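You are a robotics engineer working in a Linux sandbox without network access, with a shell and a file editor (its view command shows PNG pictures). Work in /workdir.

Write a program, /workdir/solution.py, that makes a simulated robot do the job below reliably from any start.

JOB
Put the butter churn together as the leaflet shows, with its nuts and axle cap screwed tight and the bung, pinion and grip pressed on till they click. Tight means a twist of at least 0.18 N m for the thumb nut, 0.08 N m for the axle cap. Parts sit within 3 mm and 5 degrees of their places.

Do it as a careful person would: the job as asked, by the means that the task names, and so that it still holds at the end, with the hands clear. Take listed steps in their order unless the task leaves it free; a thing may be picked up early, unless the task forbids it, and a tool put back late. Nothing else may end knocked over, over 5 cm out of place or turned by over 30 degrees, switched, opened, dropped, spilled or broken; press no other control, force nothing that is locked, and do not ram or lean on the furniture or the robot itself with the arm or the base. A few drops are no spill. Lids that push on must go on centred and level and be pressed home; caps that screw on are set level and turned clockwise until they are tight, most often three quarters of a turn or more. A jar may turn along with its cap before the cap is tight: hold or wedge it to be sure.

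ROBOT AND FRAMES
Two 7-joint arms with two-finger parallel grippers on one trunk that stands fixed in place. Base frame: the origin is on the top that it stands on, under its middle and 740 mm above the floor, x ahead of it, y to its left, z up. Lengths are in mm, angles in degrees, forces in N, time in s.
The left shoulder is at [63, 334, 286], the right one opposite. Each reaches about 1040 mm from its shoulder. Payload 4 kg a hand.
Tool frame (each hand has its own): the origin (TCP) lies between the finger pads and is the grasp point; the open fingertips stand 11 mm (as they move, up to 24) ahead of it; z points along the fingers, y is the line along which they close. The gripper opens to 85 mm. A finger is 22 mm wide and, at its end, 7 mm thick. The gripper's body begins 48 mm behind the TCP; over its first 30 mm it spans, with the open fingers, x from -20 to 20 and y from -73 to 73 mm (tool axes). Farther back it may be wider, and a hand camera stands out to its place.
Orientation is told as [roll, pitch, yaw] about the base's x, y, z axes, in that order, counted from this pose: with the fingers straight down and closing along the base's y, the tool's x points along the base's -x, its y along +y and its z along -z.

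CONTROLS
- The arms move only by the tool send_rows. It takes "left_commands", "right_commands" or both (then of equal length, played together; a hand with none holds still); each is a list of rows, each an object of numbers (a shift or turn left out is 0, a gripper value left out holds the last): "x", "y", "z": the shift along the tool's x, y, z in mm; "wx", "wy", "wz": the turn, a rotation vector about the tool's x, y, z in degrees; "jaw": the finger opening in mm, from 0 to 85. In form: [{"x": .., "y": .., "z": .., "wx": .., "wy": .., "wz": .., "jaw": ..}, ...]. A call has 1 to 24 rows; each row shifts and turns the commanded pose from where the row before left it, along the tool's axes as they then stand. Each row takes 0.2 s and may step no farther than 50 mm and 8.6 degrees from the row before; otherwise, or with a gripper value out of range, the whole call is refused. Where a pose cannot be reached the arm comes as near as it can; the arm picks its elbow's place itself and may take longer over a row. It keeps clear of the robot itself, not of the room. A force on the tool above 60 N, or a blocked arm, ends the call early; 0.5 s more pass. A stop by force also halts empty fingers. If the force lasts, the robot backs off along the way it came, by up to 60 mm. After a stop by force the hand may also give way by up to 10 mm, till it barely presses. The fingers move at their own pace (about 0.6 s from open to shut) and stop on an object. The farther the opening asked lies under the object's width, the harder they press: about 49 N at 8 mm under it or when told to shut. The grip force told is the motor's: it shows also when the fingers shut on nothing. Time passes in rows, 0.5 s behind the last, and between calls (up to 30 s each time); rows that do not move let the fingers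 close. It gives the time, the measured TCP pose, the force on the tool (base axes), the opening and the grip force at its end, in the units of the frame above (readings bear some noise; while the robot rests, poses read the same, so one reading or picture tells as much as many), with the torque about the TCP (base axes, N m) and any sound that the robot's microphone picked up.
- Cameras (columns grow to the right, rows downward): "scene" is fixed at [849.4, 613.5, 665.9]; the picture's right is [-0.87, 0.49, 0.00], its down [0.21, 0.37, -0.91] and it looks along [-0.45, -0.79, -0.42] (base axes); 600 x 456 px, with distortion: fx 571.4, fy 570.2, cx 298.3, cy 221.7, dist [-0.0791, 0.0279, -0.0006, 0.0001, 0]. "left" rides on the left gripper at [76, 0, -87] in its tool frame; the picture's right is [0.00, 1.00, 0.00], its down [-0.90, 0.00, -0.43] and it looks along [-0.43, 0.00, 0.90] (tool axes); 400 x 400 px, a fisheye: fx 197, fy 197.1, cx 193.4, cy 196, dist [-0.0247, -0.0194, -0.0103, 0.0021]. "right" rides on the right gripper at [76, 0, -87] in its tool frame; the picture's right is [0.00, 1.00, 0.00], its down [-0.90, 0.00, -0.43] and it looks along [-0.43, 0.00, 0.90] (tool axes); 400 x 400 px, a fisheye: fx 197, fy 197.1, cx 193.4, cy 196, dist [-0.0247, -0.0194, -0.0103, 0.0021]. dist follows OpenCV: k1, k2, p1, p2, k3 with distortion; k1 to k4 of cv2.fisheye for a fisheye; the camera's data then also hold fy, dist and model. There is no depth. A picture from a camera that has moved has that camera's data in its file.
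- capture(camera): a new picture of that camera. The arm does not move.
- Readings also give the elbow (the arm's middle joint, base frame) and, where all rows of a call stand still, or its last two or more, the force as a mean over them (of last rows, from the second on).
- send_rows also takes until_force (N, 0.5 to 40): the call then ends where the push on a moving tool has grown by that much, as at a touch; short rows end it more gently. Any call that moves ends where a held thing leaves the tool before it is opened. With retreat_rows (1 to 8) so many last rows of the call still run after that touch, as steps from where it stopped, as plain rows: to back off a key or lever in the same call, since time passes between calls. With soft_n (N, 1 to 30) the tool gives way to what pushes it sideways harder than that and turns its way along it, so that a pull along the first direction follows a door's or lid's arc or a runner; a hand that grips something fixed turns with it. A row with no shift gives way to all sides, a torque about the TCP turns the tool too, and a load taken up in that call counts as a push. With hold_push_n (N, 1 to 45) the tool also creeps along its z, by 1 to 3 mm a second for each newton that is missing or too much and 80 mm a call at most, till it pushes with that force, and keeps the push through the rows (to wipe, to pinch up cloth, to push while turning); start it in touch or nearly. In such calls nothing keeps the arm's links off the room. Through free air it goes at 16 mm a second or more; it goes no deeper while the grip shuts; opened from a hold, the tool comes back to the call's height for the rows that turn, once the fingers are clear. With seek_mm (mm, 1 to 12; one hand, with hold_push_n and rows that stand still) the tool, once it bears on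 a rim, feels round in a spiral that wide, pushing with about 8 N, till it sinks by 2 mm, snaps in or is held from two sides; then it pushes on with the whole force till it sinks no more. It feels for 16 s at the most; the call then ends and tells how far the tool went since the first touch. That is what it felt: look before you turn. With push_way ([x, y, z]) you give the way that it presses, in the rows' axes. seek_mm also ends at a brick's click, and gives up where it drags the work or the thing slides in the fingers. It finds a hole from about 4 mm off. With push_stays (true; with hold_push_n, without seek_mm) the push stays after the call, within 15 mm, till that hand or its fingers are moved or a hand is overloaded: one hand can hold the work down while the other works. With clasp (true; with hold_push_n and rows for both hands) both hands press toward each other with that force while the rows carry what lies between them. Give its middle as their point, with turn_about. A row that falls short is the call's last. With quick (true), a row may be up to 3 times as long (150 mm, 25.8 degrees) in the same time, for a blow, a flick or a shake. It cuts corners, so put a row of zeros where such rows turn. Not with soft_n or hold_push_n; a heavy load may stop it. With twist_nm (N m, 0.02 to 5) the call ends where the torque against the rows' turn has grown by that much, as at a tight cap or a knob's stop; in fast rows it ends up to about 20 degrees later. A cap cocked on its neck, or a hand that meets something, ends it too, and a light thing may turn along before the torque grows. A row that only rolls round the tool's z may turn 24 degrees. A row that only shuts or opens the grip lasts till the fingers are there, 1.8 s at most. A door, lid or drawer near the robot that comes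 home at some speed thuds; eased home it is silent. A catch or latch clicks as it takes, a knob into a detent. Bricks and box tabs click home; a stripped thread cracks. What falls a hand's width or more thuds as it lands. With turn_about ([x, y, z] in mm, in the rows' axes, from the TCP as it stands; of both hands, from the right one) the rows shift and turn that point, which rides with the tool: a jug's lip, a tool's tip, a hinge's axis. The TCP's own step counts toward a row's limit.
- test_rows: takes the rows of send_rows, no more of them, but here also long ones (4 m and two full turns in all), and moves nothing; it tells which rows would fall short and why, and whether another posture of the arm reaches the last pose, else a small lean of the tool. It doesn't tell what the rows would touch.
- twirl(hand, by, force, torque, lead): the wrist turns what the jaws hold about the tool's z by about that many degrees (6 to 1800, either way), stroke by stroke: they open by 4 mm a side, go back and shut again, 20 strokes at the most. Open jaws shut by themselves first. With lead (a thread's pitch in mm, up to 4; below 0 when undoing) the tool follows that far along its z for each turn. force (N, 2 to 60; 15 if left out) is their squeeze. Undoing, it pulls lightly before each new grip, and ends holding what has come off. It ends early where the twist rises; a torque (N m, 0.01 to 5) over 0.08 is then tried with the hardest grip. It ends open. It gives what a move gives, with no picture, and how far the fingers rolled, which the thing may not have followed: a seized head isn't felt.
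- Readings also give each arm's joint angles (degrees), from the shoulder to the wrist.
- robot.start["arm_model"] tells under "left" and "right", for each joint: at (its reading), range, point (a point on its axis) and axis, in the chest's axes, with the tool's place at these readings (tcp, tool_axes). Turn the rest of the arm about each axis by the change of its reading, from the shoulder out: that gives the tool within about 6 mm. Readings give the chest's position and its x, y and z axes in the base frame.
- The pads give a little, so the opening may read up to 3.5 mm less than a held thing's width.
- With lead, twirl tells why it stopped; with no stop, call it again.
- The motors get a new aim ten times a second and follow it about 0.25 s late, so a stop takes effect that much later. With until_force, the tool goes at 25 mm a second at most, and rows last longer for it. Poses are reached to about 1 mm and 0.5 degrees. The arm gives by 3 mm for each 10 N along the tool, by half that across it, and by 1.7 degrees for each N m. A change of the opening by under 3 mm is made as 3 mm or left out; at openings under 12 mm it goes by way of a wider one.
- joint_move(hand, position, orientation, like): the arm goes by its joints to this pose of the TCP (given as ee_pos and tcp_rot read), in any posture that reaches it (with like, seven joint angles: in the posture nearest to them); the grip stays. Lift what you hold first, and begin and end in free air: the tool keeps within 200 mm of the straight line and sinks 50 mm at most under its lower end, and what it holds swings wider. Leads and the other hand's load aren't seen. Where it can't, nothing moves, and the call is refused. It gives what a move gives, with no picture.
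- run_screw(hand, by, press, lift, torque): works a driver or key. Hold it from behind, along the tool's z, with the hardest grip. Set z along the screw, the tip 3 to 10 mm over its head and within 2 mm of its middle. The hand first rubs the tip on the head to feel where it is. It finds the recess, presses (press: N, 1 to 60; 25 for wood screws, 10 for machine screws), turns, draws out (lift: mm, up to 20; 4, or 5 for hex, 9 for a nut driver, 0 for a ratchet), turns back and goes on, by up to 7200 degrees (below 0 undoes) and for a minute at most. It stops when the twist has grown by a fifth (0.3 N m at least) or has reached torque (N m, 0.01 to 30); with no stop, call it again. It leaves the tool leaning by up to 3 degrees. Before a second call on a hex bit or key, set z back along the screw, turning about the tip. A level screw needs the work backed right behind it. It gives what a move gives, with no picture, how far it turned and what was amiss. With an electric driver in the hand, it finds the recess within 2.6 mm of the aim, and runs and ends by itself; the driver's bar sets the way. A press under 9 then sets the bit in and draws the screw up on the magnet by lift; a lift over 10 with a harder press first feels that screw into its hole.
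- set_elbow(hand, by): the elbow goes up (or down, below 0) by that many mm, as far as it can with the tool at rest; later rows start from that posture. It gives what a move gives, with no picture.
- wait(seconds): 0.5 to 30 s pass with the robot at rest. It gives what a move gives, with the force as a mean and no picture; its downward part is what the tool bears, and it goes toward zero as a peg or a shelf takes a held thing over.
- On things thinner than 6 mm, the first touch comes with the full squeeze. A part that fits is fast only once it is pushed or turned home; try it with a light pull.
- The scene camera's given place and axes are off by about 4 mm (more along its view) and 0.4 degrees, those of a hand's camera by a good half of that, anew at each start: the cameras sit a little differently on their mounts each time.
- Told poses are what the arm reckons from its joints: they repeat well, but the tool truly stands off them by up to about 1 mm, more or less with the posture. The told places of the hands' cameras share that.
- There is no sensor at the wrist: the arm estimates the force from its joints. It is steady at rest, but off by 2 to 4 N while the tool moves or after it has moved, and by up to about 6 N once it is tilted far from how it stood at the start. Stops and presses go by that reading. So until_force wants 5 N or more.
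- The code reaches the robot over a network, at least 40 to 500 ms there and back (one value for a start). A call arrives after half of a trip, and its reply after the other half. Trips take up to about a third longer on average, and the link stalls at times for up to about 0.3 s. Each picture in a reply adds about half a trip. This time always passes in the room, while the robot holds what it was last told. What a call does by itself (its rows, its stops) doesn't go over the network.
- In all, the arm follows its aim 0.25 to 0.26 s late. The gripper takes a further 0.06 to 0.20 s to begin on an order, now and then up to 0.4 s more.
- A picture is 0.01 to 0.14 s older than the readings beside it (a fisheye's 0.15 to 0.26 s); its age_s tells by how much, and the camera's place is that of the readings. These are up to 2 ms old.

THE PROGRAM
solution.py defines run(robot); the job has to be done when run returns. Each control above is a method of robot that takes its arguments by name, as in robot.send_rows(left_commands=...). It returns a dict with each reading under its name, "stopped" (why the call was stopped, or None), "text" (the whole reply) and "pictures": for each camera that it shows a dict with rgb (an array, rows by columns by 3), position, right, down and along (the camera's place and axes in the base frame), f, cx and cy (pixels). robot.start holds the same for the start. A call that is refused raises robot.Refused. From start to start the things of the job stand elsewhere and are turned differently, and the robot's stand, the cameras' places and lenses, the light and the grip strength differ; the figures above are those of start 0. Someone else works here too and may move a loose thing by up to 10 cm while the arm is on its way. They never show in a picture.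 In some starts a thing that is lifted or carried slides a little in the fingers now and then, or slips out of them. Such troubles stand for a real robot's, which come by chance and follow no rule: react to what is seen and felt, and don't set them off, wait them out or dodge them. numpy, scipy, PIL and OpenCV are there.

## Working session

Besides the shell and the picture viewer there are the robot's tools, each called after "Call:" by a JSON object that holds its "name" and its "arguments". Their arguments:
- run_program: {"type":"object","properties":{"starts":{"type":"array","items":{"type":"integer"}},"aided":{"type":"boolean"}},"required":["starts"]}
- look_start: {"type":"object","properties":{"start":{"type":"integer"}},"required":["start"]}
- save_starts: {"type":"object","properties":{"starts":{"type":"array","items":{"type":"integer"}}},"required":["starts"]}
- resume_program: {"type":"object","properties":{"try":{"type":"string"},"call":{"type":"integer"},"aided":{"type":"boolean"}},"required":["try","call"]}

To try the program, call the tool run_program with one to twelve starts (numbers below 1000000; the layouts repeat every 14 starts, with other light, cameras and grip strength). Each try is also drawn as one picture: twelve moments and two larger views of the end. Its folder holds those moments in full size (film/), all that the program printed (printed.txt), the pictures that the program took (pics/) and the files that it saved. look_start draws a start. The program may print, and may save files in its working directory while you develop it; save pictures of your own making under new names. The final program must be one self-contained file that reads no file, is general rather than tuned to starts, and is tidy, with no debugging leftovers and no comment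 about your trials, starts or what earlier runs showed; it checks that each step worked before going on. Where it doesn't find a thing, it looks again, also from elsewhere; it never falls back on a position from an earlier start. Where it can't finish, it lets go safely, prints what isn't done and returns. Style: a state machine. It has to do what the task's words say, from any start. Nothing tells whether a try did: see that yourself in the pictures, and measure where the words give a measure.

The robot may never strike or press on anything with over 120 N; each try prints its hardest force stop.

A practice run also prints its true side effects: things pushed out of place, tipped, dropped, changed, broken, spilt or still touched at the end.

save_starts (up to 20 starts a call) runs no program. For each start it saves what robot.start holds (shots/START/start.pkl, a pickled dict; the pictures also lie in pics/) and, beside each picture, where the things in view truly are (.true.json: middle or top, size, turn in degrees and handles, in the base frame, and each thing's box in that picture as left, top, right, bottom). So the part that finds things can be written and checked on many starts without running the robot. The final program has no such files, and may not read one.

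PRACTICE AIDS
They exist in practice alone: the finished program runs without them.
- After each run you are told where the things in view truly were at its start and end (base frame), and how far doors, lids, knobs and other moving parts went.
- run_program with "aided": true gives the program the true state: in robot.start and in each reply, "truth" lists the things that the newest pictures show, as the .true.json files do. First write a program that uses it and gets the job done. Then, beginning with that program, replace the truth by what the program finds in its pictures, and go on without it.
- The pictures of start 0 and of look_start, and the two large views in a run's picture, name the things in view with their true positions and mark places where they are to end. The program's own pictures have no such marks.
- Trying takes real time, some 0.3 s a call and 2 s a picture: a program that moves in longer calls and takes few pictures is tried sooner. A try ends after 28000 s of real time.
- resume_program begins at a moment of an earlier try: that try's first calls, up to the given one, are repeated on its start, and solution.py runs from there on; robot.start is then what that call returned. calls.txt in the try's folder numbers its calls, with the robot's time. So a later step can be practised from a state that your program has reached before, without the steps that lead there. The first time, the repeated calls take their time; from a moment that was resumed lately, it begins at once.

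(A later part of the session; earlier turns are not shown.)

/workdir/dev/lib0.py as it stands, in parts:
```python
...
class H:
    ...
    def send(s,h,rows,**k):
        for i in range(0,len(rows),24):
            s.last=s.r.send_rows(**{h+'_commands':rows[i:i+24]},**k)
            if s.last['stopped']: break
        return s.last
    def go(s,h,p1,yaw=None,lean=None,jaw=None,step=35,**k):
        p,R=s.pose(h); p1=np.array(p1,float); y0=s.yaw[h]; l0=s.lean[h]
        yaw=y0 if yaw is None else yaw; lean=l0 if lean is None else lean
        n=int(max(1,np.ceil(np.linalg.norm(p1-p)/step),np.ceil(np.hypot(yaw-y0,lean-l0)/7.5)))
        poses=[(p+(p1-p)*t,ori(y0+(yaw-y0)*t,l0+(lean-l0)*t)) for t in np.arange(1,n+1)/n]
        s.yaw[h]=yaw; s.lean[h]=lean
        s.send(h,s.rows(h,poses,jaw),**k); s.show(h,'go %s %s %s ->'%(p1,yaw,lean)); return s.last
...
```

Call:
{"name": "run_program", "arguments": {"starts": [8], "aided": true}}

```text
start 8: the program ran to its end; ended at 48 s after 41 calls; force stops 0; side effects: none; picture: runs/006_start8/film.png
truly, at the start (base frame, mm): churn base middle [210.0, -345.0, 96.0], turned 90.0 degrees; churn jar middle [83.0, -178.0, 48.0], turned 67.0 degrees; paddle dasher middle [142.0, -494.0, 85.0], turned 142.0 degrees; churn lid middle [153.0, -41.0, 13.0], turned 98.0 degrees; pillar middle [145.0, -650.0, 70.0], turned 97.0 degrees; pillar middle [139.0, -599.0, 70.0], turned 97.0 degrees; pillar middle [133.0, -547.0, 70.0], turned 97.0 degrees; gear bridge middle [298.0, -611.0, 10.0], turned 82.0 degrees; bearing bush middle [184.0, -620.0, 20.0], turned 97.0 degrees; gear wheel middle [275.0, -187.0, 12.0], turned 93.0 degrees; filler bung middle [178.0, -568.0, 20.0], turned 97.0 degrees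; thumb nut middle [323.0, -477.0, 7.0], turned 95.0 degrees; thumb nut middle [336.0, -287.0, 7.0], turned 58.0 degrees; pinion middle [400.0, -279.0, 12.0], turned 111.0 degrees; axle cap middle [378.0, -225.0, 10.0], turned 85.0 degrees; crank grip middle [307.0, -68.0, 20.0], turned 56.0 degrees
truly, at the end (base frame, mm): churn base middle [261.0, -381.0, 96.0], turned 103.0 degrees; churn jar middle [83.0, -178.0, 48.0], turned 67.0 degrees; paddle dasher middle [142.0, -494.0, 85.0], turned 142.0 degrees; churn lid middle [153.0, -41.0, 13.0], turned 98.0 degrees; pillar middle [145.0, -650.0, 70.0], turned 97.0 degrees; pillar middle [139.0, -599.0, 70.0], turned 97.0 degrees; pillar middle [133.0, -547.0, 70.0], turned 97.0 degrees; gear bridge middle [298.0, -611.0, 10.0], turned 82.0 degrees; bearing bush middle [184.0, -620.0, 20.0], turned 97.0 degrees; gear wheel middle [275.0, -187.0, 12.0], turned 93.0 degrees; filler bung middle [178.0, -568.0, 20.0], turned 97.0 degrees; thumb nut middle [323.0, -477.0, 7.0], turned 95.0 degrees; thumb nut middle [336.0, -287.0, 7.0], turned 58.0 degrees; pinion middle [400.0, -279.0, 12.0], turned 111.0 degrees; axle cap middle [378.0, -225.0, 10.0], turned 85.0 degrees; crank grip middle [307.0, -68.0, 20.0], turned 56.0 degrees
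0.2, 179.7] [0.9, -0.3, -0.3] 85.1 None
y1 20.7 [299.6, -402.5, 249.9] [0.0, 0.2, 179.7] [1.1, 0.1, -0.3] 85.1 None
y-1 21.6 [299.9, -401.1, 249.6] [0.0, 0.2, 179.7] [1.4, -1.4, 0.2] 85.1 None
y-1 22.6 [299.9, -401.1, 249.7] [0.0, 0.2, 179.7] [1.3, -1.4, 0.2] 85.1 None
y-1 23.6 [299.8, -399.5, 249.7] [0.0, 0.2, 179.7] [1.0, -1.8, 0.4] 85.1 None
go [ 300. -400.  250.] 180 0 -> 24.5 [299.9, -399.7, 250.8] [0.0, 0.2, -179.8] [1.1, -0.5, -0.6] 85.1 None
go [ 300. -400.  250.] 180 0 -> 25.5 [300.8, -400.6, 249.5] [-0.1, -0.4, 179.7] [0.5, 0.1, 0.0] 85.1 None
go [ 300. -400.  250.] 180 0 -> 26.4 [299.8, -399.8, 250.1] [0.3, 0.0, -179.8] [0.6, 0.8, -0.2] 85.1 None
[155, -345, 203] 180 0 right hand would fall short: row 2 (row 2: the arm would meet the robot's body; short by 36.0 mm and 0.0 degrees; no clear posture reaches the last pose from here; it does with the tool turned by [-11.0, 11.0, 0.0] degrees about the base axes)
[175, -345, 203] 180 0 every row is in reach
[175, -345, 203] 240 0 right hand would fall short: row 2 (row 2: the arm would meet the robot's body; short by 70.0 mm and 0.0 degrees; no clear posture reaches the last pose from here; it does with the tool turned by [8.0, 13.0, 0.0] degrees about the base axes)
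[155, -345, 147] 180 -20 every row is in reach
[175, -345, 147] 180 -20 every row is in reach
[218, -345, 160] 180 0 every row is in reach
go [ 257. -407.  200.] 180 0 -> 29.7 [256.7, -406.7, 200.2] [-0.4, 0.0, -179.8] [2.3, 0.1, 0.4] 40.9 None
go [ 257. -407.  140.] 180 0 -> 30.8 [257.0, -406.8, 139.2] [-0.1, 0.2, 179.8] [1.2, 0.0, -1.8] 40.9 None
grip 32.2 [257.2, -407.3, 139.4] [0.0, 0.3, 179.7] [0.6, -0.6, -1.8] 8.1 None
50.0
go [ 277. -407.  140.] 180 0 -> 33.7 [273.6, -407.3, 139.0] [0.3, -0.6, -179.9] [-2.8, -3.0, 0.0] 8.1 None
go [ 277. -437.  140.] 180 0 -> 35.6 [277.2, -431.8, 139.0] [-0.5, -0.2, -179.9] [-0.4, 8.3, -2.3] 8.1 None
wait 37.4 [277.2, -431.7, 139.0] [-0.5, -0.2, -179.9] [-0.3, 8.3, -2.4] 8.1 None
go [ 277. -437.  150.] 180 0 -> 38.9 [280.1, -441.2, 153.6] [1.9, 1.0, -179.7] [1.9, -0.1, -19.3] 8.1 None
wait 40.7 [279.9, -441.5, 153.7] [1.8, 0.9, -179.9] [2.3, 0.2, -19.5] 8.1 None
[-0.87, -0.05, -0.11]
go [ 317. -427.  150.] 180 0 -> 43.2 [316.3, -426.8, 149.1] [-0.4, -0.5, 179.9] [-1.8, 0.0, -16.8] 7.6 None
go [ 317. -427.  140.] 180 0 -> 44.4 [320.8, -428.2, 144.6] [0.0, 0.5, 179.8] [2.9, 0.5, -10.3] 7.6 None
go [ 317. -427.  250.] 180 0 -> 48.0 [316.0, -428.9, 243.6] [-1.6, 0.0, 180.0] [1.8, 0.5, -0.1] 40.3 None
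```

```bash
cd /workdir; head -20 runs/006_start8/printed.txt; tail -5 runs/006_start8/calls.txt; ls runs/006_start8/film
```

```text
go [ 400. -500.  330.] 150 0 -> 4.9 [400.6, -499.4, 330.5] [0.2, -0.1, 150.3] [1.2, -0.3, -0.6] 85.1 None
go [ 300. -400.  250.] 180 0 -> 6.7 [299.3, -398.8, 250.1] [0.1, 0.2, 179.8] [0.2, -0.7, 0.4] 85.1 None
zero 7.6 [299.8, -399.7, 249.9] [0.0, 0.2, 179.7] [0.5, 0.4, 0.8] 85.1 None
zero 8.6 [299.8, -399.7, 250.0] [0.0, 0.2, 179.7] [0.5, 0.5, 0.8] 85.1 None
wait 10.3 [299.8, -399.7, 250.0] [0.0, 0.2, 179.7] [0.5, 0.5, 0.9] 85.1 None
x.3 11.2 [299.8, -399.7, 250.0] [0.0, 0.2, 179.7] [0.5, 0.5, 0.8] 85.1 None
x.3 12.2 [299.8, -399.7, 250.0] [0.0, 0.2, 179.7] [0.5, 0.5, 0.9] 85.1 None
x.3 13.1 [300.8, -399.0, 250.1] [0.0, 0.2, 179.7] [-0.6, 0.3, -0.1] 85.1 None
x.3 14.1 [301.4, -399.8, 250.0] [0.0, 0.2, 179.7] [0.0, 0.1, -1.7] 85.1 None
x-.3 15.0 [301.4, -399.7, 250.0] [0.0, 0.2, 179.7] [0.1, 0.1, -1.6] 85.1 None
x-.3 16.0 [299.9, -399.7, 249.9] [0.0, 0.2, 179.7] [0.0, -0.1, 0.0] 85.1 None
x-.3 16.9 [300.1, -399.7, 249.9] [0.0, 0.2, 179.7] [0.1, -0.1, 0.0] 85.1 None
x-.3 17.9 [300.1, -399.7, 249.9] [0.0, 0.2, 179.7] [0.0, -0.1, -0.1] 85.1 None
y1 18.9 [299.9, -401.3, 249.9] [0.0, 0.2, 179.7] [0.8, -0.3, -0.3] 85.1 None
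y1 19.8 [299.9, -401.1, 249.8] [0.0, 0.2, 179.7] [0.9, -0.3, -0.3] 85.1 None
y1 20.7 [299.6, -402.5, 249.9] [0.0, 0.2, 179.7] [1.1, 0.1, -0.3] 85.1 None
y-1 21.6 [299.9, -401.1, 249.6] [0.0, 0.2, 179.7] [1.4, -1.4, 0.2] 85.1 None
y-1 22.6 [299.9, -401.1, 249.7] [0.0, 0.2, 179.7] [1.3, -1.4, 0.2] 85.1 None
y-1 23.6 [299.8, -399.5, 249.7] [0.0, 0.2, 179.7] [1.0, -1.8, 0.4] 85.1 None
go [ 300. -400.  250.] 180 0 -> 24.5 [299.9, -399.7, 250.8] [0.0, 0.2, -179.8] [1.1, -0.5, -0.6] 85.1 None
37 43.2 s send_rows
38 44.4 s send_rows
39 46.6 s send_rows
40 48.0 s send_rows
41 48.2 s capture
00_0s.png
01_7s.png
02_12s.png
03_12s.png
04_18s.png
05_24s.png
06_30s.png
07_36s.png
08_41s.png
09_41s.png
10_47s.png
11_48s.png
```

View /workdir/runs/006_start8/film.png

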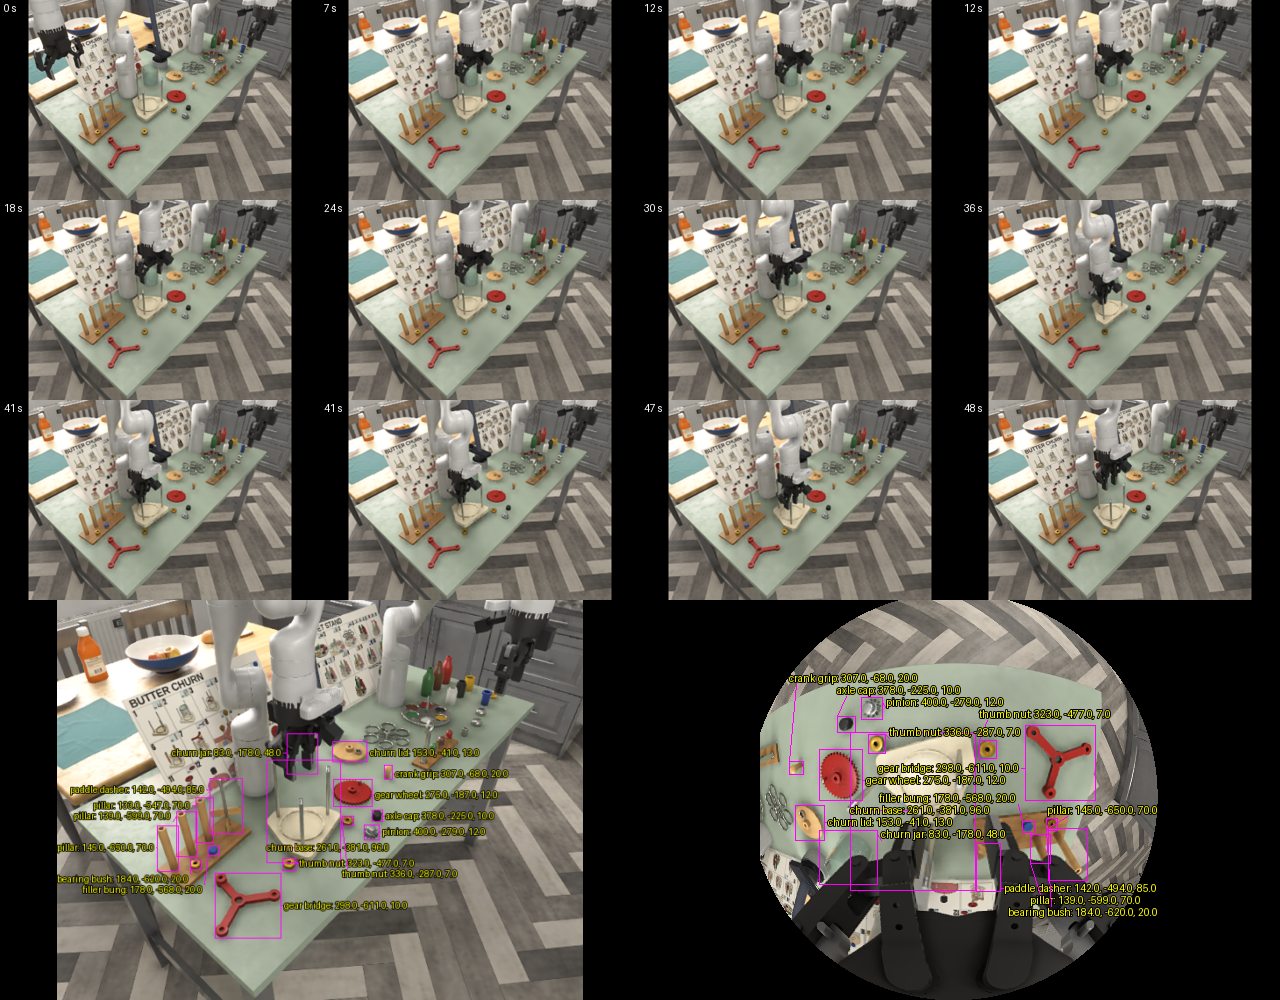

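```bash
cd /workdir; cat dev/lib0.py > solution.py; cat >> solution.py <<'E'
def run(robot):
    a=H(robot); h='right'
    a.show=lambda h,tag='': None
    a.go('right',[400,-500,330],150)
    a.go('right',[300,-400,250],180)
    a.send(h,[{}]*3)
    p0=np.array(a.last['right_ee_pos']); c=np.zeros(3); log=open('log.txt','w')
    def do(rows,tag):
        for r in rows: c[:]+=np.array([r.get('x',0),-r.get('y',0),-r.get('z',0)])
        a.send(h,rows); l=a.last
        print(tag,c,'err',np.array(l['right_ee_pos'])-p0-c,l['right_tcp_rot'],l['right_joint angles'],l['right_ft_force'],file=log)
    for i in range(12): do([{'y':0.3}],'y+')
    for i in range(12): do([{'y':-0.3}],'y-')
    for k in range(3):
        for ax in 'xyz':
            for s in (1,-1):
                do([{ax:10*s},{ax:-10*s}]+[{}]*(3 if k==1 else 0) if k<2 else [{ax:10*s}]+[{ax:-v*s} for v in (4,2.5,1.5,1,.5,.3,.2)],f'{k}{ax}{s}')
    for i in range(6): do([{'z':2}]*5,'down')
    log.close()
E
```

```text
(no output)
```

Call:
{"name": "run_program", "arguments": {"starts": [8], "aided": true}}

```text
start 8: the program ran to its end; ended at 73 s after 51 calls; force stops 0; side effects: none; picture: runs/007_start8/film.png
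truly, at the start (base frame, mm): churn base middle [210.0, -345.0, 96.0], turned 90.0 degrees; churn jar middle [83.0, -178.0, 48.0], turned 67.0 degrees; paddle dasher middle [142.0, -494.0, 85.0], turned 142.0 degrees; churn lid middle [153.0, -41.0, 13.0], turned 98.0 degrees; pillar middle [145.0, -650.0, 70.0], turned 97.0 degrees; pillar middle [139.0, -599.0, 70.0], turned 97.0 degrees; pillar middle [133.0, -547.0, 70.0], turned 97.0 degrees; gear bridge middle [298.0, -611.0, 10.0], turned 82.0 degrees; bearing bush middle [184.0, -620.0, 20.0], turned 97.0 degrees; gear wheel middle [275.0, -187.0, 12.0], turned 93.0 degrees; filler bung middle [178.0, -568.0, 20.0], turned 97.0 degrees; thumb nut middle [323.0, -477.0, 7.0], turned 95.0 degrees; thumb nut middle [336.0, -287.0, 7.0], turned 58.0 degrees; pinion middle [400.0, -279.0, 12.0], turned 111.0 degrees; axle cap middle [378.0, -225.0, 10.0], turned 85.0 degrees; crank grip middle [307.0, -68.0, 20.0], turned 56.0 degrees
truly, at the end (base frame, mm): churn base middle [210.0, -345.0, 96.0], turned 90.0 degrees; churn jar middle [83.0, -178.0, 48.0], turned 67.0 degrees; paddle dasher middle [142.0, -494.0, 85.0], turned 142.0 degrees; churn lid middle [153.0, -41.0, 13.0], turned 98.0 degrees; pillar middle [145.0, -650.0, 70.0], turned 97.0 degrees; pillar middle [139.0, -599.0, 70.0], turned 97.0 degrees; pillar middle [133.0, -547.0, 70.0], turned 97.0 degrees; gear bridge middle [298.0, -611.0, 10.0], turned 82.0 degrees; bearing bush middle [184.0, -620.0, 20.0], turned 97.0 degrees; gear wheel middle [275.0, -187.0, 12.0], turned 93.0 degrees; filler bung middle [178.0, -568.0, 20.0], turned 97.0 degrees; thumb nut middle [323.0, -477.0, 7.0], turned 95.0 degrees; thumb nut middle [336.0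, -287.0, 7.0], turned 58.0 degrees; pinion middle [400.0, -279.0, 12.0], turned 111.0 degrees; axle cap middle [378.0, -225.0, 10.0], turned 85.0 degrees; crank grip middle [307.0, -68.0, 20.0], turned 56.0 degrees
```

```bash
cd /workdir; cat $(ls -d runs/* | tail -1)/log.txt | sed 's/, / /g'
```

```text
y+ [ 0.  -0.3  0. ] err [0.1 0.3 0. ] [0.2 0.2 -179.9] [-30.7 -3.8 -13.2 121.4 -0.8 62.1 17.9] [-0.3 -0.7 0.2]
y+ [ 0.  -0.6  0. ] err [0.1 0.6 0. ] [0.2 0.2 -180.0] [-30.7 -3.8 -13.2 121.4 -0.8 62.1 17.9] [-0.3 -0.7 0.2]
y+ [ 0.  -0.9  0. ] err [0.1 0.9 0. ] [0.2 0.2 -179.9] [-30.7 -3.8 -13.2 121.4 -0.8 62.1 17.9] [-0.3 -0.7 0.2]
y+ [ 0.  -1.2  0. ] err [0.7 0.2 0. ] [0.2 0.2 -180.0] [-30.7 -3.7 -13.2 121.3 -0.8 62.0 18.0] [0.0 0.1 -0.3]
y+ [ 0.  -1.5  0. ] err [-0.2  0.  -0.4] [0.2 0.2 -180.0] [-30.8 -3.8 -13.0 121.4 -0.8 62.0 18.2] [-0.7 -0.1 0.2]
y+ [ 0.  -1.8  0. ] err [-0.1  0.4 -0.3] [0.2 0.2 -179.9] [-30.8 -3.8 -13.1 121.4 -0.8 62.0 18.2] [-0.7 -0.1 0.2]
y+ [ 0.  -2.1  0. ] err [-0.1  0.7 -0.3] [0.2 0.2 -179.9] [-30.8 -3.8 -13.1 121.4 -0.8 62.0 18.2] [-0.7 -0.1 0.2]
y+ [ 0.  -2.4  0. ] err [ 0.5  0.2 -0.2] [0.2 0.2 -180.0] [-30.8 -3.7 -13.0 121.3 -0.8 62.0 18.3] [-1.0 0.4 -0.5]
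y+ [ 0.  -2.7  0. ] err [ 0.4  0.6 -0.3] [0.2 0.2 -179.9] [-30.8 -3.7 -13.0 121.3 -0.8 62.0 18.3] [-1.1 0.4 -0.5]
y+ [ 0. -3.  0.] err [-0.4  0.2 -0.3] [0.2 0.2 -180.0] [-30.9 -3.7 -12.9 121.4 -0.8 62.0 18.5] [0.1 -0.7 -0.8]
y+ [ 0.  -3.3  0. ] err [-0.3  0.6 -0.3] [0.2 0.2 -179.9] [-30.9 -3.7 -12.9 121.4 -0.8 62.0 18.5] [0.0 -0.7 -0.8]
y+ [ 0.  -3.6  0. ] err [ 0.4 -0.1 -0.3] [0.2 0.2 -180.0] [-31.0 -3.6 -12.8 121.3 -0.8 62.0 18.6] [1.5 0.2 -1.0]
y- [ 0.  -3.3  0. ] err [ 0.3 -0.3 -0.3] [0.2 0.2 -179.9] [-31.0 -3.6 -12.8 121.3 -0.8 62.0 18.6] [1.4 0.1 -1.1]
y- [ 0. -3.  0.] err [-0.5  0.3 -0.4] [0.2 0.2 -179.9] [-30.9 -3.7 -12.9 121.4 -0.8 62.0 18.5] [1.9 -0.4 -0.7]
y- [ 0.  -2.7  0. ] err [-0.4  0.  -0.3] [0.2 0.2 -179.9] [-30.9 -3.7 -12.9 121.4 -0.8 62.0 18.5] [1.9 -0.4 -0.7]
y- [ 0.  -2.4  0. ] err [ 0.6  0.4 -0.5] [0.2 0.2 -179.9] [-30.8 -3.7 -13.0 121.3 -0.8 62.0 18.3] [0.4 -0.8 0.2]
y- [ 0.  -2.1  0. ] err [ 0.5  0.  -0.5] [0.2 0.2 -179.9] [-30.8 -3.7 -13.0 121.4 -0.8 62.0 18.3] [0.3 -0.8 0.2]
y- [ 0.  -1.8  0. ] err [-0.3  0.4 -0.6] [0.2 0.2 -179.9] [-30.8 -3.8 -13.0 121.5 -0.8 62.0 18.2] [0.4 -0.4 -1.1]
y- [ 0.  -1.5  0. ] err [-0.2  0.1 -0.5] [0.2 0.2 -179.9] [-30.8 -3.8 -13.0 121.5 -0.8 62.0 18.2] [0.4 -0.3 -1.0]
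y- [ 0.  -1.2  0. ] err [-0.3 -0.2 -0.5] [0.2 0.2 -179.9] [-30.8 -3.8 -13.0 121.5 -0.8 62.0 18.2] [0.4 -0.4 -1.1]
y- [ 0.  -0.9  0. ] err [0.6 0.1 0.7] [0.2 0.2 -179.9] [-30.7 -3.8 -13.1 121.2 -0.8 62.2 18.0] [0.9 0.5 -1.9]
y- [ 0.  -0.6  0. ] err [ 0.4 -0.3  0.5] [0.2 0.2 -179.9] [-30.7 -3.8 -13.1 121.3 -0.8 62.2 18.0] [1.0 0.5 -1.9]
y- [ 0.  -0.3  0. ] err [-0.1  0.3  0.6] [0.2 0.2 -179.9] [-30.6 -3.9 -13.2 121.4 -0.8 62.2 17.9] [0.3 0.1 -0.6]
y- [0. 0. 0.] err [ 0.  -0.   0.6] [0.2 0.2 -179.9] [-30.6 -3.9 -13.2 121.4 -0.8 62.2 17.9] [0.3 0.1 -0.6]
0x1 [0. 0. 0.] err [-0.3  0.3 -0.3] [0.2 0.2 -179.9] [-30.5 -3.9 -13.1 121.5 -0.8 62.0 17.9] [1.7 0.0 0.2]
0x-1 [0. 0. 0.] err [ 0.4  0.3 -0.3] [0.2 0.1 -180.0] [-30.4 -3.7 -13.1 121.4 -0.8 62.1 17.7] [0.2 0.0 -0.7]
0y1 [0. 0. 0.] err [-0.6  0.2 -0.2] [0.2 0.2 -179.9] [-30.3 -3.9 -12.9 121.6 -0.8 62.0 17.8] [0.3 -0.7 -0.1]
0y-1 [0. 0. 0.] err [-0.2  0.3 -0.1] [0.2 0.2 -179.9] [-30.2 -3.9 -12.8 121.5 -0.8 62.0 17.9] [1.8 -0.9 0.0]
0z1 [0. 0. 0.] err [-0.1  0.2  0.3] [0.2 0.2 -179.9] [-30.1 -3.9 -12.7 121.5 -0.8 62.1 17.8] [1.8 -0.1 0.9]
0z-1 [0. 0. 0.] err [-0.2  0.3 -0.1] [0.2 0.1 -179.9] [-30.0 -3.8 -12.6 121.5 -0.8 62.1 17.8] [0.1 -0.6 -0.3]
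1x1 [0. 0. 0.] err [0.2 0.3 0.2] [0.2 0.2 -179.9] [-29.9 -3.8 -12.5 121.4 -0.8 62.1 17.8] [2.2 -0.6 -0.9]
1x-1 [0. 0. 0.] err [0.  0.5 0.1] [0.2 0.2 -180.0] [-29.8 -3.9 -12.5 121.4 -0.8 62.1 17.7] [-0.3 1.2 0.1]
1y1 [0. 0. 0.] err [0.  0.  0.2] [0.2 0.2 -180.0] [-29.7 -3.9 -12.3 121.4 -0.8 62.1 17.8] [1.8 0.2 -0.9]
1y-1 [0. 0. 0.] err [-0.1  0.2  0. ] [0.2 0.2 -179.9] [-29.6 -3.9 -12.2 121.5 -0.8 62.1 17.8] [0.3 0.9 -1.1]
1z1 [0. 0. 0.] err [-0.2  0.2  0. ] [0.2 0.2 -179.9] [-29.5 -3.9 -12.1 121.5 -0.8 62.1 17.8] [1.9 0.8 -0.3]
1z-1 [0. 0. 0.] err [-0.4  0.7  0.1] [0.2 0.2 -179.9] [-29.3 -3.9 -12.1 121.5 -0.8 62.1 17.7] [1.2 0.9 0.2]
2x1 [0. 0. 0.] err [-0.4  0.2 -0.2] [0.2 0.2 -179.9] [-29.3 -3.9 -11.9 121.5 -0.8 62.0 17.8] [2.2 -0.2 -0.2]
2x-1 [0. 0. 0.] err [ 0.1 -0.1 -0.3] [0.2 0.2 -180.0] [-29.2 -3.8 -11.8 121.5 -0.7 62.0 17.7] [1.3 -0.9 0.1]
2y1 [0. 0. 0.] err [ 0.2  0.4 -0.3] [0.2 0.2 -179.9] [-29.0 -3.8 -11.8 121.5 -0.7 62.0 17.6] [-0.7 0.1 -0.5]
2y-1 [0. 0. 0.] err [-0.3  0.1  0.6] [0.2 0.2 -180.0] [-28.9 -4.0 -11.6 121.4 -0.7 62.2 17.7] [0.8 0.8 0.0]
2z1 [0. 0. 0.] err [ 0.  -0.6 -0.3] [0.2 0.2 -180.0] [-28.9 -3.8 -11.5 121.5 -0.7 62.0 17.8] [0.6 1.6 -0.3]
2z-1 [0. 0. 0.] err [0.1 0.6 0.5] [0.2 0.2 -179.9] [-28.7 -3.9 -11.5 121.4 -0.7 62.2 17.6] [1.6 0.3 0.1]
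down [  0.   0. -10.] err [0.5 0.7 0.3] [0.2 0.2 -179.9] [-28.5 -3.0 -11.6 122.7 -0.5 60.0 17.3] [0.2 0.4 0.4]
down [  0.   0. -20.] err [0.3 0.2 0.3] [0.2 0.2 -179.9] [-28.4 -2.2 -11.6 124.1 -0.3 57.8 17.1] [0.5 -1.0 1.1]
down [  0.   0. -30.] err [0.  0.8 0. ] [0.2 0.2 -179.9] [-28.3 -1.3 -11.7 125.5 -0.1 55.5 16.7] [0.5 0.2 0.8]
down [  0.   0. -40.] err [ 0.3  0.7 -0.3] [0.2 0.1 -179.9] [-28.1 -0.2 -11.7 126.8 0.1 53.2 16.3] [1.5 0.8 1.5]
down [  0.   0. -50.] err [0.7 0.4 0.5] [0.2 0.1 -179.9] [-28.0 0.9 -11.8 127.9 0.4 51.1 16.0] [1.4 -0.4 0.3]
down [  0.   0. -60.] err [ 0.1  0.  -0.5] [0.2 0.2 -179.9] [-27.9 2.1 -11.7 129.3 0.8 48.5 15.7] [-0.3 -0.7 -0.1]
```

```bash
cd /workdir
cat > dev/lib1.py <<'E'
import numpy as np, time, pickle, os
from scipy.spatial.transform import Rotation as Rot
np.set_printoptions(precision=1,suppress=True,linewidth=200)
LOG=open('log.txt','w')
def log(*a): print(*a,file=LOG,flush=True)
R0=np.diag([-1.,1,-1])
def rot_of(rpy): return Rot.from_euler('xyz',rpy,degrees=True).as_matrix()@R0
def wrap(a): return (a+180)%360-180
def unit(a): return np.array([np.cos(np.radians(a)),np.sin(np.radians(a))])
def attitude(heading,lean=0):
    return Rot.from_euler('z',heading,degrees=True).as_matrix()@np.diag([1.,-1,-1])@Rot.from_euler('y',-lean,degrees=True).as_matrix()
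def tip(w): return 11+np.sqrt(56.9**2-(w/2-5.5)**2)-43.2
class Arm:
    def __init__(s,robot,h):
        s.r=robot; s.h=h; s.last=robot.start; s.foot=np.array([60,330. if h=='left' else -330.]); s.sync()
    def get(s,k): return s.last[s.h+'_'+k]
    @property
    def pos(s): return np.array(s.get('ee_pos'))
    @property
    def rot(s): return rot_of(s.get('tcp_rot'))
    def az(s,p): d=p[:2]-s.foot; return np.degrees(np.arctan2(d[1],d[0]))
    def sync(s):
        s.p,s.R=s.pos,s.rot
        y=s.R[:,1]; hd=np.degrees(np.arctan2(y[0],-y[1])); a=s.az(s.p); s.heading=a+wrap(hd-a)
        s.lean=-np.degrees(np.arcsin(s.R[2,0]))
    def show(s,tag=''):
        l=s.last; extra=[x for x in l['text'].split('\n') if not x.startswith(('time','left_','right_','chest','left joints','right joints'))]
        log(tag,l['time'],s.pos,s.get('tcp_rot'),'F',s.get('ft_force'),'T',s.get('wrist_torque'),'w',s.get('grip_width'),s.get('grasp_force'),extra or '')
    def send(s,rows,**k):
        for i in range(0,len(rows),24):
            s.last=s.r.send_rows(**{s.h+'_commands':rows[i:i+24]},**k)
            if s.last['stopped']: break
        if s.last['stopped'] or 'hold_push_n' in k or 'soft_n' in k: s.sync()
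        return s.last
    def follow(s,poses,jaw=None,**k):
        rows=[]
        for p1,hd,ln in poses:
            R1=attitude(hd,ln); d=s.R.T@(p1-s.p); w=np.degrees(Rot.from_matrix(s.R.T@R1).as_rotvec())
            r=dict(zip(('x','y','z','wx','wy','wz'),map(float,np.r_[d,w])))
            if jaw is not None: r['jaw']=jaw
            rows.append(r); s.p,s.R,s.heading,s.lean=np.array(p1),R1,hd,ln
        return s.send(rows,**k)
    def line(s,p0,h0,l0,p1,h1,l1,step=40,polar=False):
        if polar:
            r0,r1=np.linalg.norm(p0[:2]-s.foot),np.linalg.norm(p1[:2]-s.foot); a0,a1=s.az(p0),s.az(p1)
            L=np.linalg.norm([r1-r0,np.radians(a1-a0)*max(r0,r1),p1[2]-p0[2]])
            f=lambda t: np.r_[s.foot+(r0+(r1-r0)*t)*unit(a0+(a1-a0)*t),p0[2]+(p1[2]-p0[2])*t]
        else: L=np.linalg.norm(p1-p0); f=lambda t:p0+(p1-p0)*t
        n=int(max(1,np.ceil(L/step),np.ceil(np.hypot(h1-h0,l1-l0)/7.8)))
        return [(f(t),h0+(h1-h0)*t,l0+(l1-l0)*t) for t in np.arange(1,n+1)/n]
    def go(s,p1,heading=None,lean=None,step=40,jaw=None,tag='go',**k):
        p1=np.array(p1,float); h1=s.heading if heading is None else s.az(p1)+wrap(heading-s.az(p1)); l1=s.lean if lean is None else lean
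        s.follow(s.line(s.p,s.heading,s.lean,p1,h1,l1,step),jaw,**k); s.show(f'{tag} {p1}'); return s.last
    def hop(s,p1,heading,lean=0,z=260,jaw=None):
        p1=np.array(p1,float); h1=s.az(p1)+wrap(heading-s.az(p1)); a=np.r_[s.p[:2],max(z,s.p[2])]; b=np.r_[p1[:2],max(z,p1[2])]
        ps=s.line(s.p,s.heading,s.lean,a,s.heading,s.lean)+s.line(a,s.heading,s.lean,b,h1,lean,polar=True)+s.line(b,h1,lean,p1,h1,lean,30)
        s.follow(ps,jaw); s.show(f'hop {p1}')
    def jaw(s,w): s.send([{'jaw':w}]); s.show(f'jaw {w}')
    def wait(s,t=0.5): s.last=s.r.wait(seconds=t); s.show('wait')
    def push(s,n,rows=5,seek=None,**k):
        way=[float(v) for v in s.R.T@np.array([0,0,-1.])]
        if seek: k['seek_mm']=seek
        s.send([{}]*rows,hold_push_n=n,push_way=way,**k); s.show(f'push {n} seek {seek}')
    def pic(s,c=None):
        c=c or s.h; r=s.r.capture(camera=c)
        for t in r.get('truth',[]): 
            k=t['name'].split()[-1]; SEEN.setdefault(k,{})
        if 'truth' in r: learn(r['truth'])
        return r['pictures'][c]
SEEN={}
def learn(truth):
    d={}
    for t in truth: d.setdefault(t['name'].split()[-1],[]).append(t)
    SEEN.update(d)
def tell(*names):
    for n in names:
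        for t in SEEN[n]: log('   TRUE',n,t['centre'],'yaw',t['yaw'],'tilt',t['tilt'],t['foot_top_z'],{k:v for k,v in t.items() if k not in('name','centre','yaw','tilt','foot_top_z','size','box')} or '')
def xy(n,i=0): return np.array(SEEN[n][i]['centre'][:2])
def base_frame():
    t=SEEN['base'][0]; a=t['yaw']-90; c=np.array(t['centre'][:2])+8.6*unit(a)
    return lambda x,y: c+x*unit(a)+y*unit(a+90), a
E
cat dev/lib1.py > solution.py; cat >> solution.py <<'E'
def run(robot):
    learn(robot.start['truth']); R=Arm(robot,'right'); L=Arm(robot,'left')
    R.hop([330,-400,300],-15)
    def ok(p,hd,lean):
        p0,R1=R.p,R.R; rows=[]
        for p1,Rn in [(np.array([p[0]+60,p[1],300.]),attitude(hd,lean)),(np.array(p,float),attitude(hd,lean))]:
            rows.append(dict(zip(('x','y','z','wx','wy','wz'),map(float,np.r_[R1.T@(p1-p0),np.degrees(Rot.from_matrix(R1.T@Rn).as_rotvec())])))); p0,R1=p1,Rn
        return 'every row' in robot.test_rows(right_commands=rows)['text']
    for z,lean in [(203,0),(260,0),(340,0),(147,10),(147,20),(30,15)]:
        out=[]
        for rel in [-135,-90,-60,-30,0,30,60,90,135] if z==203 else [-60,0,60]:
            lo,hi=60,260
            while hi-lo>6:
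                m=(lo+hi)/2
                if ok([*(R.foot+m*unit(-15)),z],-15+rel,lean): hi=m
                else: lo=m
            out.append((rel,round(hi)))
        log(z,lean,out)
    R.hop([420,-580,40],-30,jaw=20)
    for w in (20,0,50,85):
        R.jaw(w); R.go([420,-580,0],step=2,until_force=6); log('model',tip(w)); R.wait(); R.go([420,-580,35])
    B,a=base_frame(); tell('base')
    R.hop([*B(36,0),55],a,15,jaw=0)
    R.go([*B(36,0),30],step=2,until_force=6)
    R.go(R.p+[0,0,0.5])
    R.go([*B(92,0),R.p[2]],step=4)
    R.go([*B(80,0),R.p[2]],step=4)
    R.go([*B(80,0),260]); R.pic(); tell('base')
    R.hop([300,-560,280],-45,0,jaw=30)
E
```

```text
(no output)
```

Call:
{"name": "run_program", "arguments": {"starts": [7], "aided": true}}

```text
start 7: the program ran to its end; ended at 51 s after 170 calls; force stops 0; side effects: none; picture: runs/008_start7/film.png
truly, at the start (base frame, mm): churn base middle [212.0, -386.0, 96.0], turned 95.0 degrees; churn jar middle [92.0, -205.0, 48.0], turned 95.0 degrees; paddle dasher middle [49.0, -545.0, 85.0], turned 162.0 degrees; churn lid middle [200.0, -78.0, 13.0], turned 91.0 degrees; pillar middle [107.0, -691.0, 70.0], turned 117.0 degrees; pillar middle [84.0, -645.0, 70.0], turned 117.0 degrees; pillar middle [60.0, -599.0, 70.0], turned 117.0 degrees; gear bridge middle [356.0, -642.0, 10.0], turned 89.0 degrees; bearing bush middle [133.0, -649.0, 20.0], turned 117.0 degrees; gear wheel middle [295.0, -230.0, 12.0], turned 90.0 degrees; filler bung middle [109.0, -602.0, 20.0], turned 117.0 degrees; thumb nut middle [326.0, -528.0, 7.0], turned 80.0 degrees; thumb nut middle [392.0, -493.0, 7.0], turned 99.0 degrees; pinion middle [391.0, -365.0, 12.0], turned 104.0 degrees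; axle cap middle [404.0, -239.0, 10.0], turned 88.0 degrees; crank grip middle [375.0, -183.0, 20.0], turned 93.0 degrees
truly, at the end (base frame, mm): churn base middle [245.0, -382.0, 96.0], turned 95.0 degrees; churn jar middle [92.0, -205.0, 48.0], turned 95.0 degrees; paddle dasher middle [49.0, -545.0, 85.0], turned 162.0 degrees; churn lid middle [200.0, -78.0, 13.0], turned 91.0 degrees; pillar middle [107.0, -691.0, 70.0], turned 117.0 degrees; pillar middle [84.0, -645.0, 70.0], turned 117.0 degrees; pillar middle [60.0, -599.0, 70.0], turned 117.0 degrees; gear bridge middle [356.0, -642.0, 10.0], turned 90.0 degrees; bearing bush middle [133.0, -649.0, 20.0], turned 117.0 degrees; gear wheel middle [295.0, -230.0, 12.0], turned 90.0 degrees; filler bung middle [109.0, -602.0, 20.0], turned 117.0 degrees; thumb nut middle [326.0, -528.0, 7.0], turned 80.0 degrees; thumb nut middle [392.0, -493.0, 7.0], turned 99.0 degrees; pinion middle [391.0, -365.0, 12.0], turned 104.0 degrees; axle cap middle [404.0, -239.0, 10.0], turned 88.0 degrees; crank grip middle [375.0, -183.0, 20.0], turned 93.0 degrees
```

```bash
cd /workdir; cat > dev/L <<'E'
#!/bin/bash
d=$(ls -d /workdir/runs/${1:-}* | tail -1); cat $d/log.txt | sed 's/, / /g; s/  */ /g'; tail -1 $d/calls.txt
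E
chmod +x dev/L; dev/L
```

```text
hop [ 330. -400. 300.] 5.4 [ 329.8 -399.8 300. ] [0.1 -0.1 165.1] F [-0.6 -1.6 -0.2] T [0.33 -0.15 0.04] w 85.3 0.0 
203 0 [(-135 110) (-90 126) (-60 113) (-30 104) (0 107) (30 104) (60 113) (90 126) (135 110)]
260 0 [(-60 110) (0 76) (60 110)]
340 0 [(-60 76) (0 63) (60 76)]
147 10 [(-60 132) (0 110) (60 129)]
147 20 [(-60 110) (0 79) (60 107)]
30 15 [(-60 179) (0 151) (60 182)]
hop [ 420. -580. 40.] 16.1 [ 420. -580.6 39.5] [0.1 0.0 150.1] F [-0.2 -1.1 0.5] T [0.22 -0.07 0.0] w 20.0 0.1 
jaw 20 16.8 [ 419.8 -580.4 40. ] [0.1 0.1 150.2] F [-0.4 -1.4 0.4] T [0.29 -0.07 0.0] w 20.0 0.1 
go [ 420. -580. 0.] 18.5 [ 420.1 -580. 33.9] [0.1 0.0 150.2] F [0.2 -0.9 1.5] T [0.13 0.01 0.03] w 20.0 0.0 ["stopped in row 6 (right hand): the force on the tool changed by as much as was asked; the commanded pose now lies on the row's line as far along as the tool got"]
model 24.521777123076802
wait 19.6 [ 420.2 -580.1 33.9] [0.1 0.1 150.2] F [0.1 -0.8 1.6] T [0.13 0.0 0.03] w 20.0 0.1 
go [ 420. -580. 35.] 20.3 [ 420.3 -579.9 34.9] [0.1 0.1 150.2] F [-0.3 -0.8 1.2] T [0.1 -0.07 -0.02] w 20.0 0.0 
jaw 0 21.3 [ 420.4 -579.9 34.8] [0.1 0.1 149.7] F [-0.3 -0.5 1.1] T [0.0 -0.05 -0.03] w 0.0 32.2 
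go [ 420. -580. 0.] 22.6 [ 420.6 -580.1 34. ] [0.1 0.1 149.7] F [-0.7 -0.8 0.9] T [0.04 -0.03 0.03] w 0.0 31.8 ["stopped in row 4 (right hand): the force on the tool changed by as much as was asked; the commanded pose now lies on the row's line as far along as the tool got"]
model 24.43355895579934
wait 23.6 [ 420.5 -580.1 34. ] [0.1 0.1 149.7] F [-0.6 -0.7 0.9] T [0.04 -0.02 0.03] w 0.0 32.1 
go [ 420. -580. 35.] 24.4 [ 418.8 -580.3 34.8] [0.1 0.1 149.7] F [-0.4 -0.8 0.4] T [0.09 0.01 0.02] w 0.0 32.4 
jaw 50 25.5 [ 419.1 -580. 34.6] [-0.4 0.1 150.1] F [0.0 -0.9 0.5] T [0.06 0.0 -0.04] w 50.4 0.1 
go [ 420. -580. 0.] 27.1 [ 419.3 -580.1 30.9] [-0.3 0.1 150.1] F [-1.1 -0.7 1.8] T [0.26 -0.08 -0.05] w 50.4 0.1 ["stopped in row 5 (right hand): the force on the tool changed by as much as was asked; the commanded pose now lies on the row's line as far along as the tool got"]
model 21.25427952933235
wait 28.1 [ 419.3 -580.3 30.9] [-0.3 0.1 150.1] F [-1.4 -1.1 1.2] T [0.26 -0.09 -0.04] w 50.4 0.0 
go [ 420. -580. 35.] 28.8 [ 420. -578.9 35. ] [0.2 0.1 150.1] F [-1.7 -0.7 -0.4] T [0.12 -0.17 0.0] w 50.4 0.0 
jaw 85 30.0 [ 419.8 -579.2 34.8] [0.2 0.1 150.1] F [-1.5 -0.2 0.1] T [0.05 -0.17 0.07] w 85.3 0.1 
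go [ 420. -580. 0.] 32.6 [ 419.6 -579.8 20.3] [0.3 0.0 150.1] F [-1.1 0.7 2.3] T [0.1 -0.15 -0.08] w 85.3 0.4 ["stopped in row 11 (right hand): the force on the tool changed by as much as was asked; the commanded pose now lies on the row's line as far along as the tool got"]
model 11.027421852338122
wait 33.7 [ 419.6 -580. 20.4] [0.2 0.1 150.1] F [-1.4 0.5 2.0] T [0.1 -0.18 -0.08] w 85.3 0.3 
go [ 420. -580. 35.] 34.4 [ 420.4 -580.1 35.3] [-0.3 0.1 150.1] F [0.2 -1.3 -0.2] T [0.16 -0.03 0.04] w 85.3 0.0 
 TRUE base [212.0 -386.0 96.0] yaw 95.0 tilt 0 [0.0 192.0] 
hop [ 256.4 -382.1 55. ] 39.2 [ 257.5 -382. 54.9] [-0.1 -14.9 -175.1] F [0.6 1.5 0.3] T [-0.17 0.13 0.08] w 0.0 31.3 
go [ 256.4 -382.1 30. ] 41.1 [ 257.5 -382.3 45.9] [-0.1 -14.8 -175.1] F [0.2 -0.1 2.3] T [0.1 -0.14 0.06] w 0.0 31.0 ["stopped in row 7 (right hand): the force on the tool changed by as much as was asked; the commanded pose now lies on the row's line as far along as the tool got"]
go [ 257.5 -382.3 46.4] 41.9 [ 257.6 -382.3 45.9] [-0.1 -14.8 -175.0] F [0.0 0.0 2.2] T [0.11 -0.16 0.07] w 0.0 30.7 
go [ 312.2 -377.2 46.4] 45.2 [ 297.5 -376.7 48.5] [-0.3 -16.9 -175.2] F [-23.5 -2.2 13.3] T [-0.18 0.19 -0.1] w 0.0 29.7 
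go [ 300.3 -378.3 46.4] 46.5 [ 298.1 -377.3 47.4] [-0.3 -15.2 -175.1] F [-6.6 1.7 4.5] T [-0.04 -0.19 0.13] w 0.0 31.4 
go [ 300.3 -378.3 260. ] 48.3 [ 300.7 -378.1 259.5] [-0.2 -14.5 -175.0] F [-0.2 -1.9 0.2] T [0.3 -0.03 -0.03] w 0.0 31.8 
 TRUE base [245.0 -382.0 96.0] yaw 95.0 tilt 0 [0.0 192.0] 
hop [ 300. -560. 280.] 50.9 [ 300. -560.7 279.9] [0.0 0.0 134.9] F [-0.5 -1.3 0.9] T [0.12 -0.04 -0.06] w 29.9 0.0 
170 50.9 s send_rows
```

```bash
cd /workdir; cat dev/lib1.py > solution.py; cat >> solution.py <<'E'
def run(robot):
    R=Arm(robot,'right'); L=Arm(robot,'left'); R.pic('scene')
    B,a=base_frame(); J=xy('jar')
    hd=0; off=46.3*unit(hd+90)
    L.hop([*(J+off),150],hd,0,z=280,jaw=25); L.pic()
    L.go([*(J+off),95-28+24.5],step=15); L.wait()
    L.jaw(0); L.wait(); L.pic(); tell('jar')
    L.go(L.p+[0,0,30],step=10); L.wait(); L.pic(); tell('jar')
    z=L.p[2]
    L.go([*(B(-13,31)+75*unit(a+121)+off),z],step=20); L.pic(); tell('jar')
    L.go([*(B(-13,31)+off),z],step=15)
    L.go([*(B(0,0)+off),z],step=15); L.pic(); tell('jar','base'); log(B(0,0))
    L.go(L.p-[0,0,20],step=2,until_force=6); L.pic(); tell('jar')
    L.push(12,seek=4); L.pic(); tell('jar')
    L.jaw(22); L.go(L.p+[0,0,90],step=20); L.pic(); tell('jar','base')
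    L.hop([330,0,300],-60,0,z=220)
    D=xy('dasher'); hd=R.az(D)
    R.hop([*D,159-22+24.5],hd,0,z=230,jaw=25); R.jaw(0); R.wait(); R.pic(); tell('dasher')
    R.go(R.p+[0,0,25],step=5); R.wait(); R.pic(); tell('dasher')
    R.hop([*B(0,0),200],a,0,z=360); R.pic(); tell('dasher')
    R.go([*B(0,0),160],step=2,until_force=6); R.pic(); tell('dasher')
    R.push(10,seek=4); R.pic(); tell('dasher')
    R.jaw(25); R.go(R.p+[0,0,40]); R.pic(); tell('dasher','jar')
    D=xy('lid'); hd=SEEN['lid'][0]['yaw']-90
    R.hop([*D,60],hd,0,z=260,jaw=40); R.pic()
    R.go([*D,25],step=2,until_force=6); R.go(R.p+[0,0,1.5])
    R.jaw(0); R.wait(); R.pic(); tell('lid'); z0=R.pos[2]
    R.go(R.p+[0,0,25],step=10); R.wait()
    S=xy('dasher')
    R.hop([*S,z0+182],a,0,z=260); R.pic(); tell('lid','dasher')
    R.go([*S,z0+100],step=3,until_force=6); R.pic(); tell('lid','dasher')
E
```

```text
(no output)
```

Call:
{"name": "resume_program", "arguments": {"try": "008_start7", "call": 170, "aided": true}}

```text
start 7: the program ran to its end; ended at 141 s after 54 calls; force stops 0; side effects: churn lid is still touched; picture: runs/009_start7/film.png
truly, at the start (base frame, mm): churn base middle [212.0, -386.0, 96.0], turned 95.0 degrees; churn jar middle [92.0, -205.0, 48.0], turned 95.0 degrees; paddle dasher middle [49.0, -545.0, 85.0], turned 162.0 degrees; churn lid middle [200.0, -78.0, 13.0], turned 91.0 degrees; pillar middle [107.0, -691.0, 70.0], turned 117.0 degrees; pillar middle [84.0, -645.0, 70.0], turned 117.0 degrees; pillar middle [60.0, -599.0, 70.0], turned 117.0 degrees; gear bridge middle [356.0, -642.0, 10.0], turned 89.0 degrees; bearing bush middle [133.0, -649.0, 20.0], turned 117.0 degrees; gear wheel middle [295.0, -230.0, 12.0], turned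 90.0 degrees; filler bung middle [109.0, -602.0, 20.0], turned 117.0 degrees; thumb nut middle [326.0, -528.0, 7.0], turned 80.0 degrees; thumb nut middle [392.0, -493.0, 7.0], turned 99.0 degrees; pinion middle [391.0, -365.0, 12.0], turned 104.0 degrees; axle cap middle [404.0, -239.0, 10.0], turned 88.0 degrees; crank grip middle [375.0, -183.0, 20.0], turned 93.0 degrees
truly, at the end (base frame, mm): churn base middle [245.0, -382.0, 96.0], turned 95.0 degrees; churn jar middle [168.0, -238.0, 48.0], turned 96.0 degrees; paddle dasher middle [253.0, -380.0, 95.0], turned -100.0 degrees; churn lid middle [265.0, -379.0, 181.0], turned 94.0 degrees; pillar middle [107.0, -691.0, 70.0], turned 117.0 degrees; pillar middle [84.0, -645.0, 70.0], turned 117.0 degrees; pillar middle [60.0, -599.0, 70.0], turned 117.0 degrees; gear bridge middle [356.0, -642.0, 10.0], turned 90.0 degrees; bearing bush middle [133.0, -649.0, 20.0], turned 117.0 degrees; gear wheel middle [295.0, -230.0, 12.0], turned 90.0 degrees; filler bung middle [109.0, -602.0, 20.0], turned 117.0 degrees; thumb nut middle [326.0, -528.0, 7.0], turned 80.0 degrees; thumb nut middle [392.0, -493.0, 7.0], turned 99.0 degrees; pinion middle [391.0, -365.0, 12.0], turned 104.0 degrees; axle cap middle [404.0, -239.0, 10.0], turned 88.0 degrees; crank grip middle [375.0, -183.0, 20.0], turned 93.0 degrees
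```

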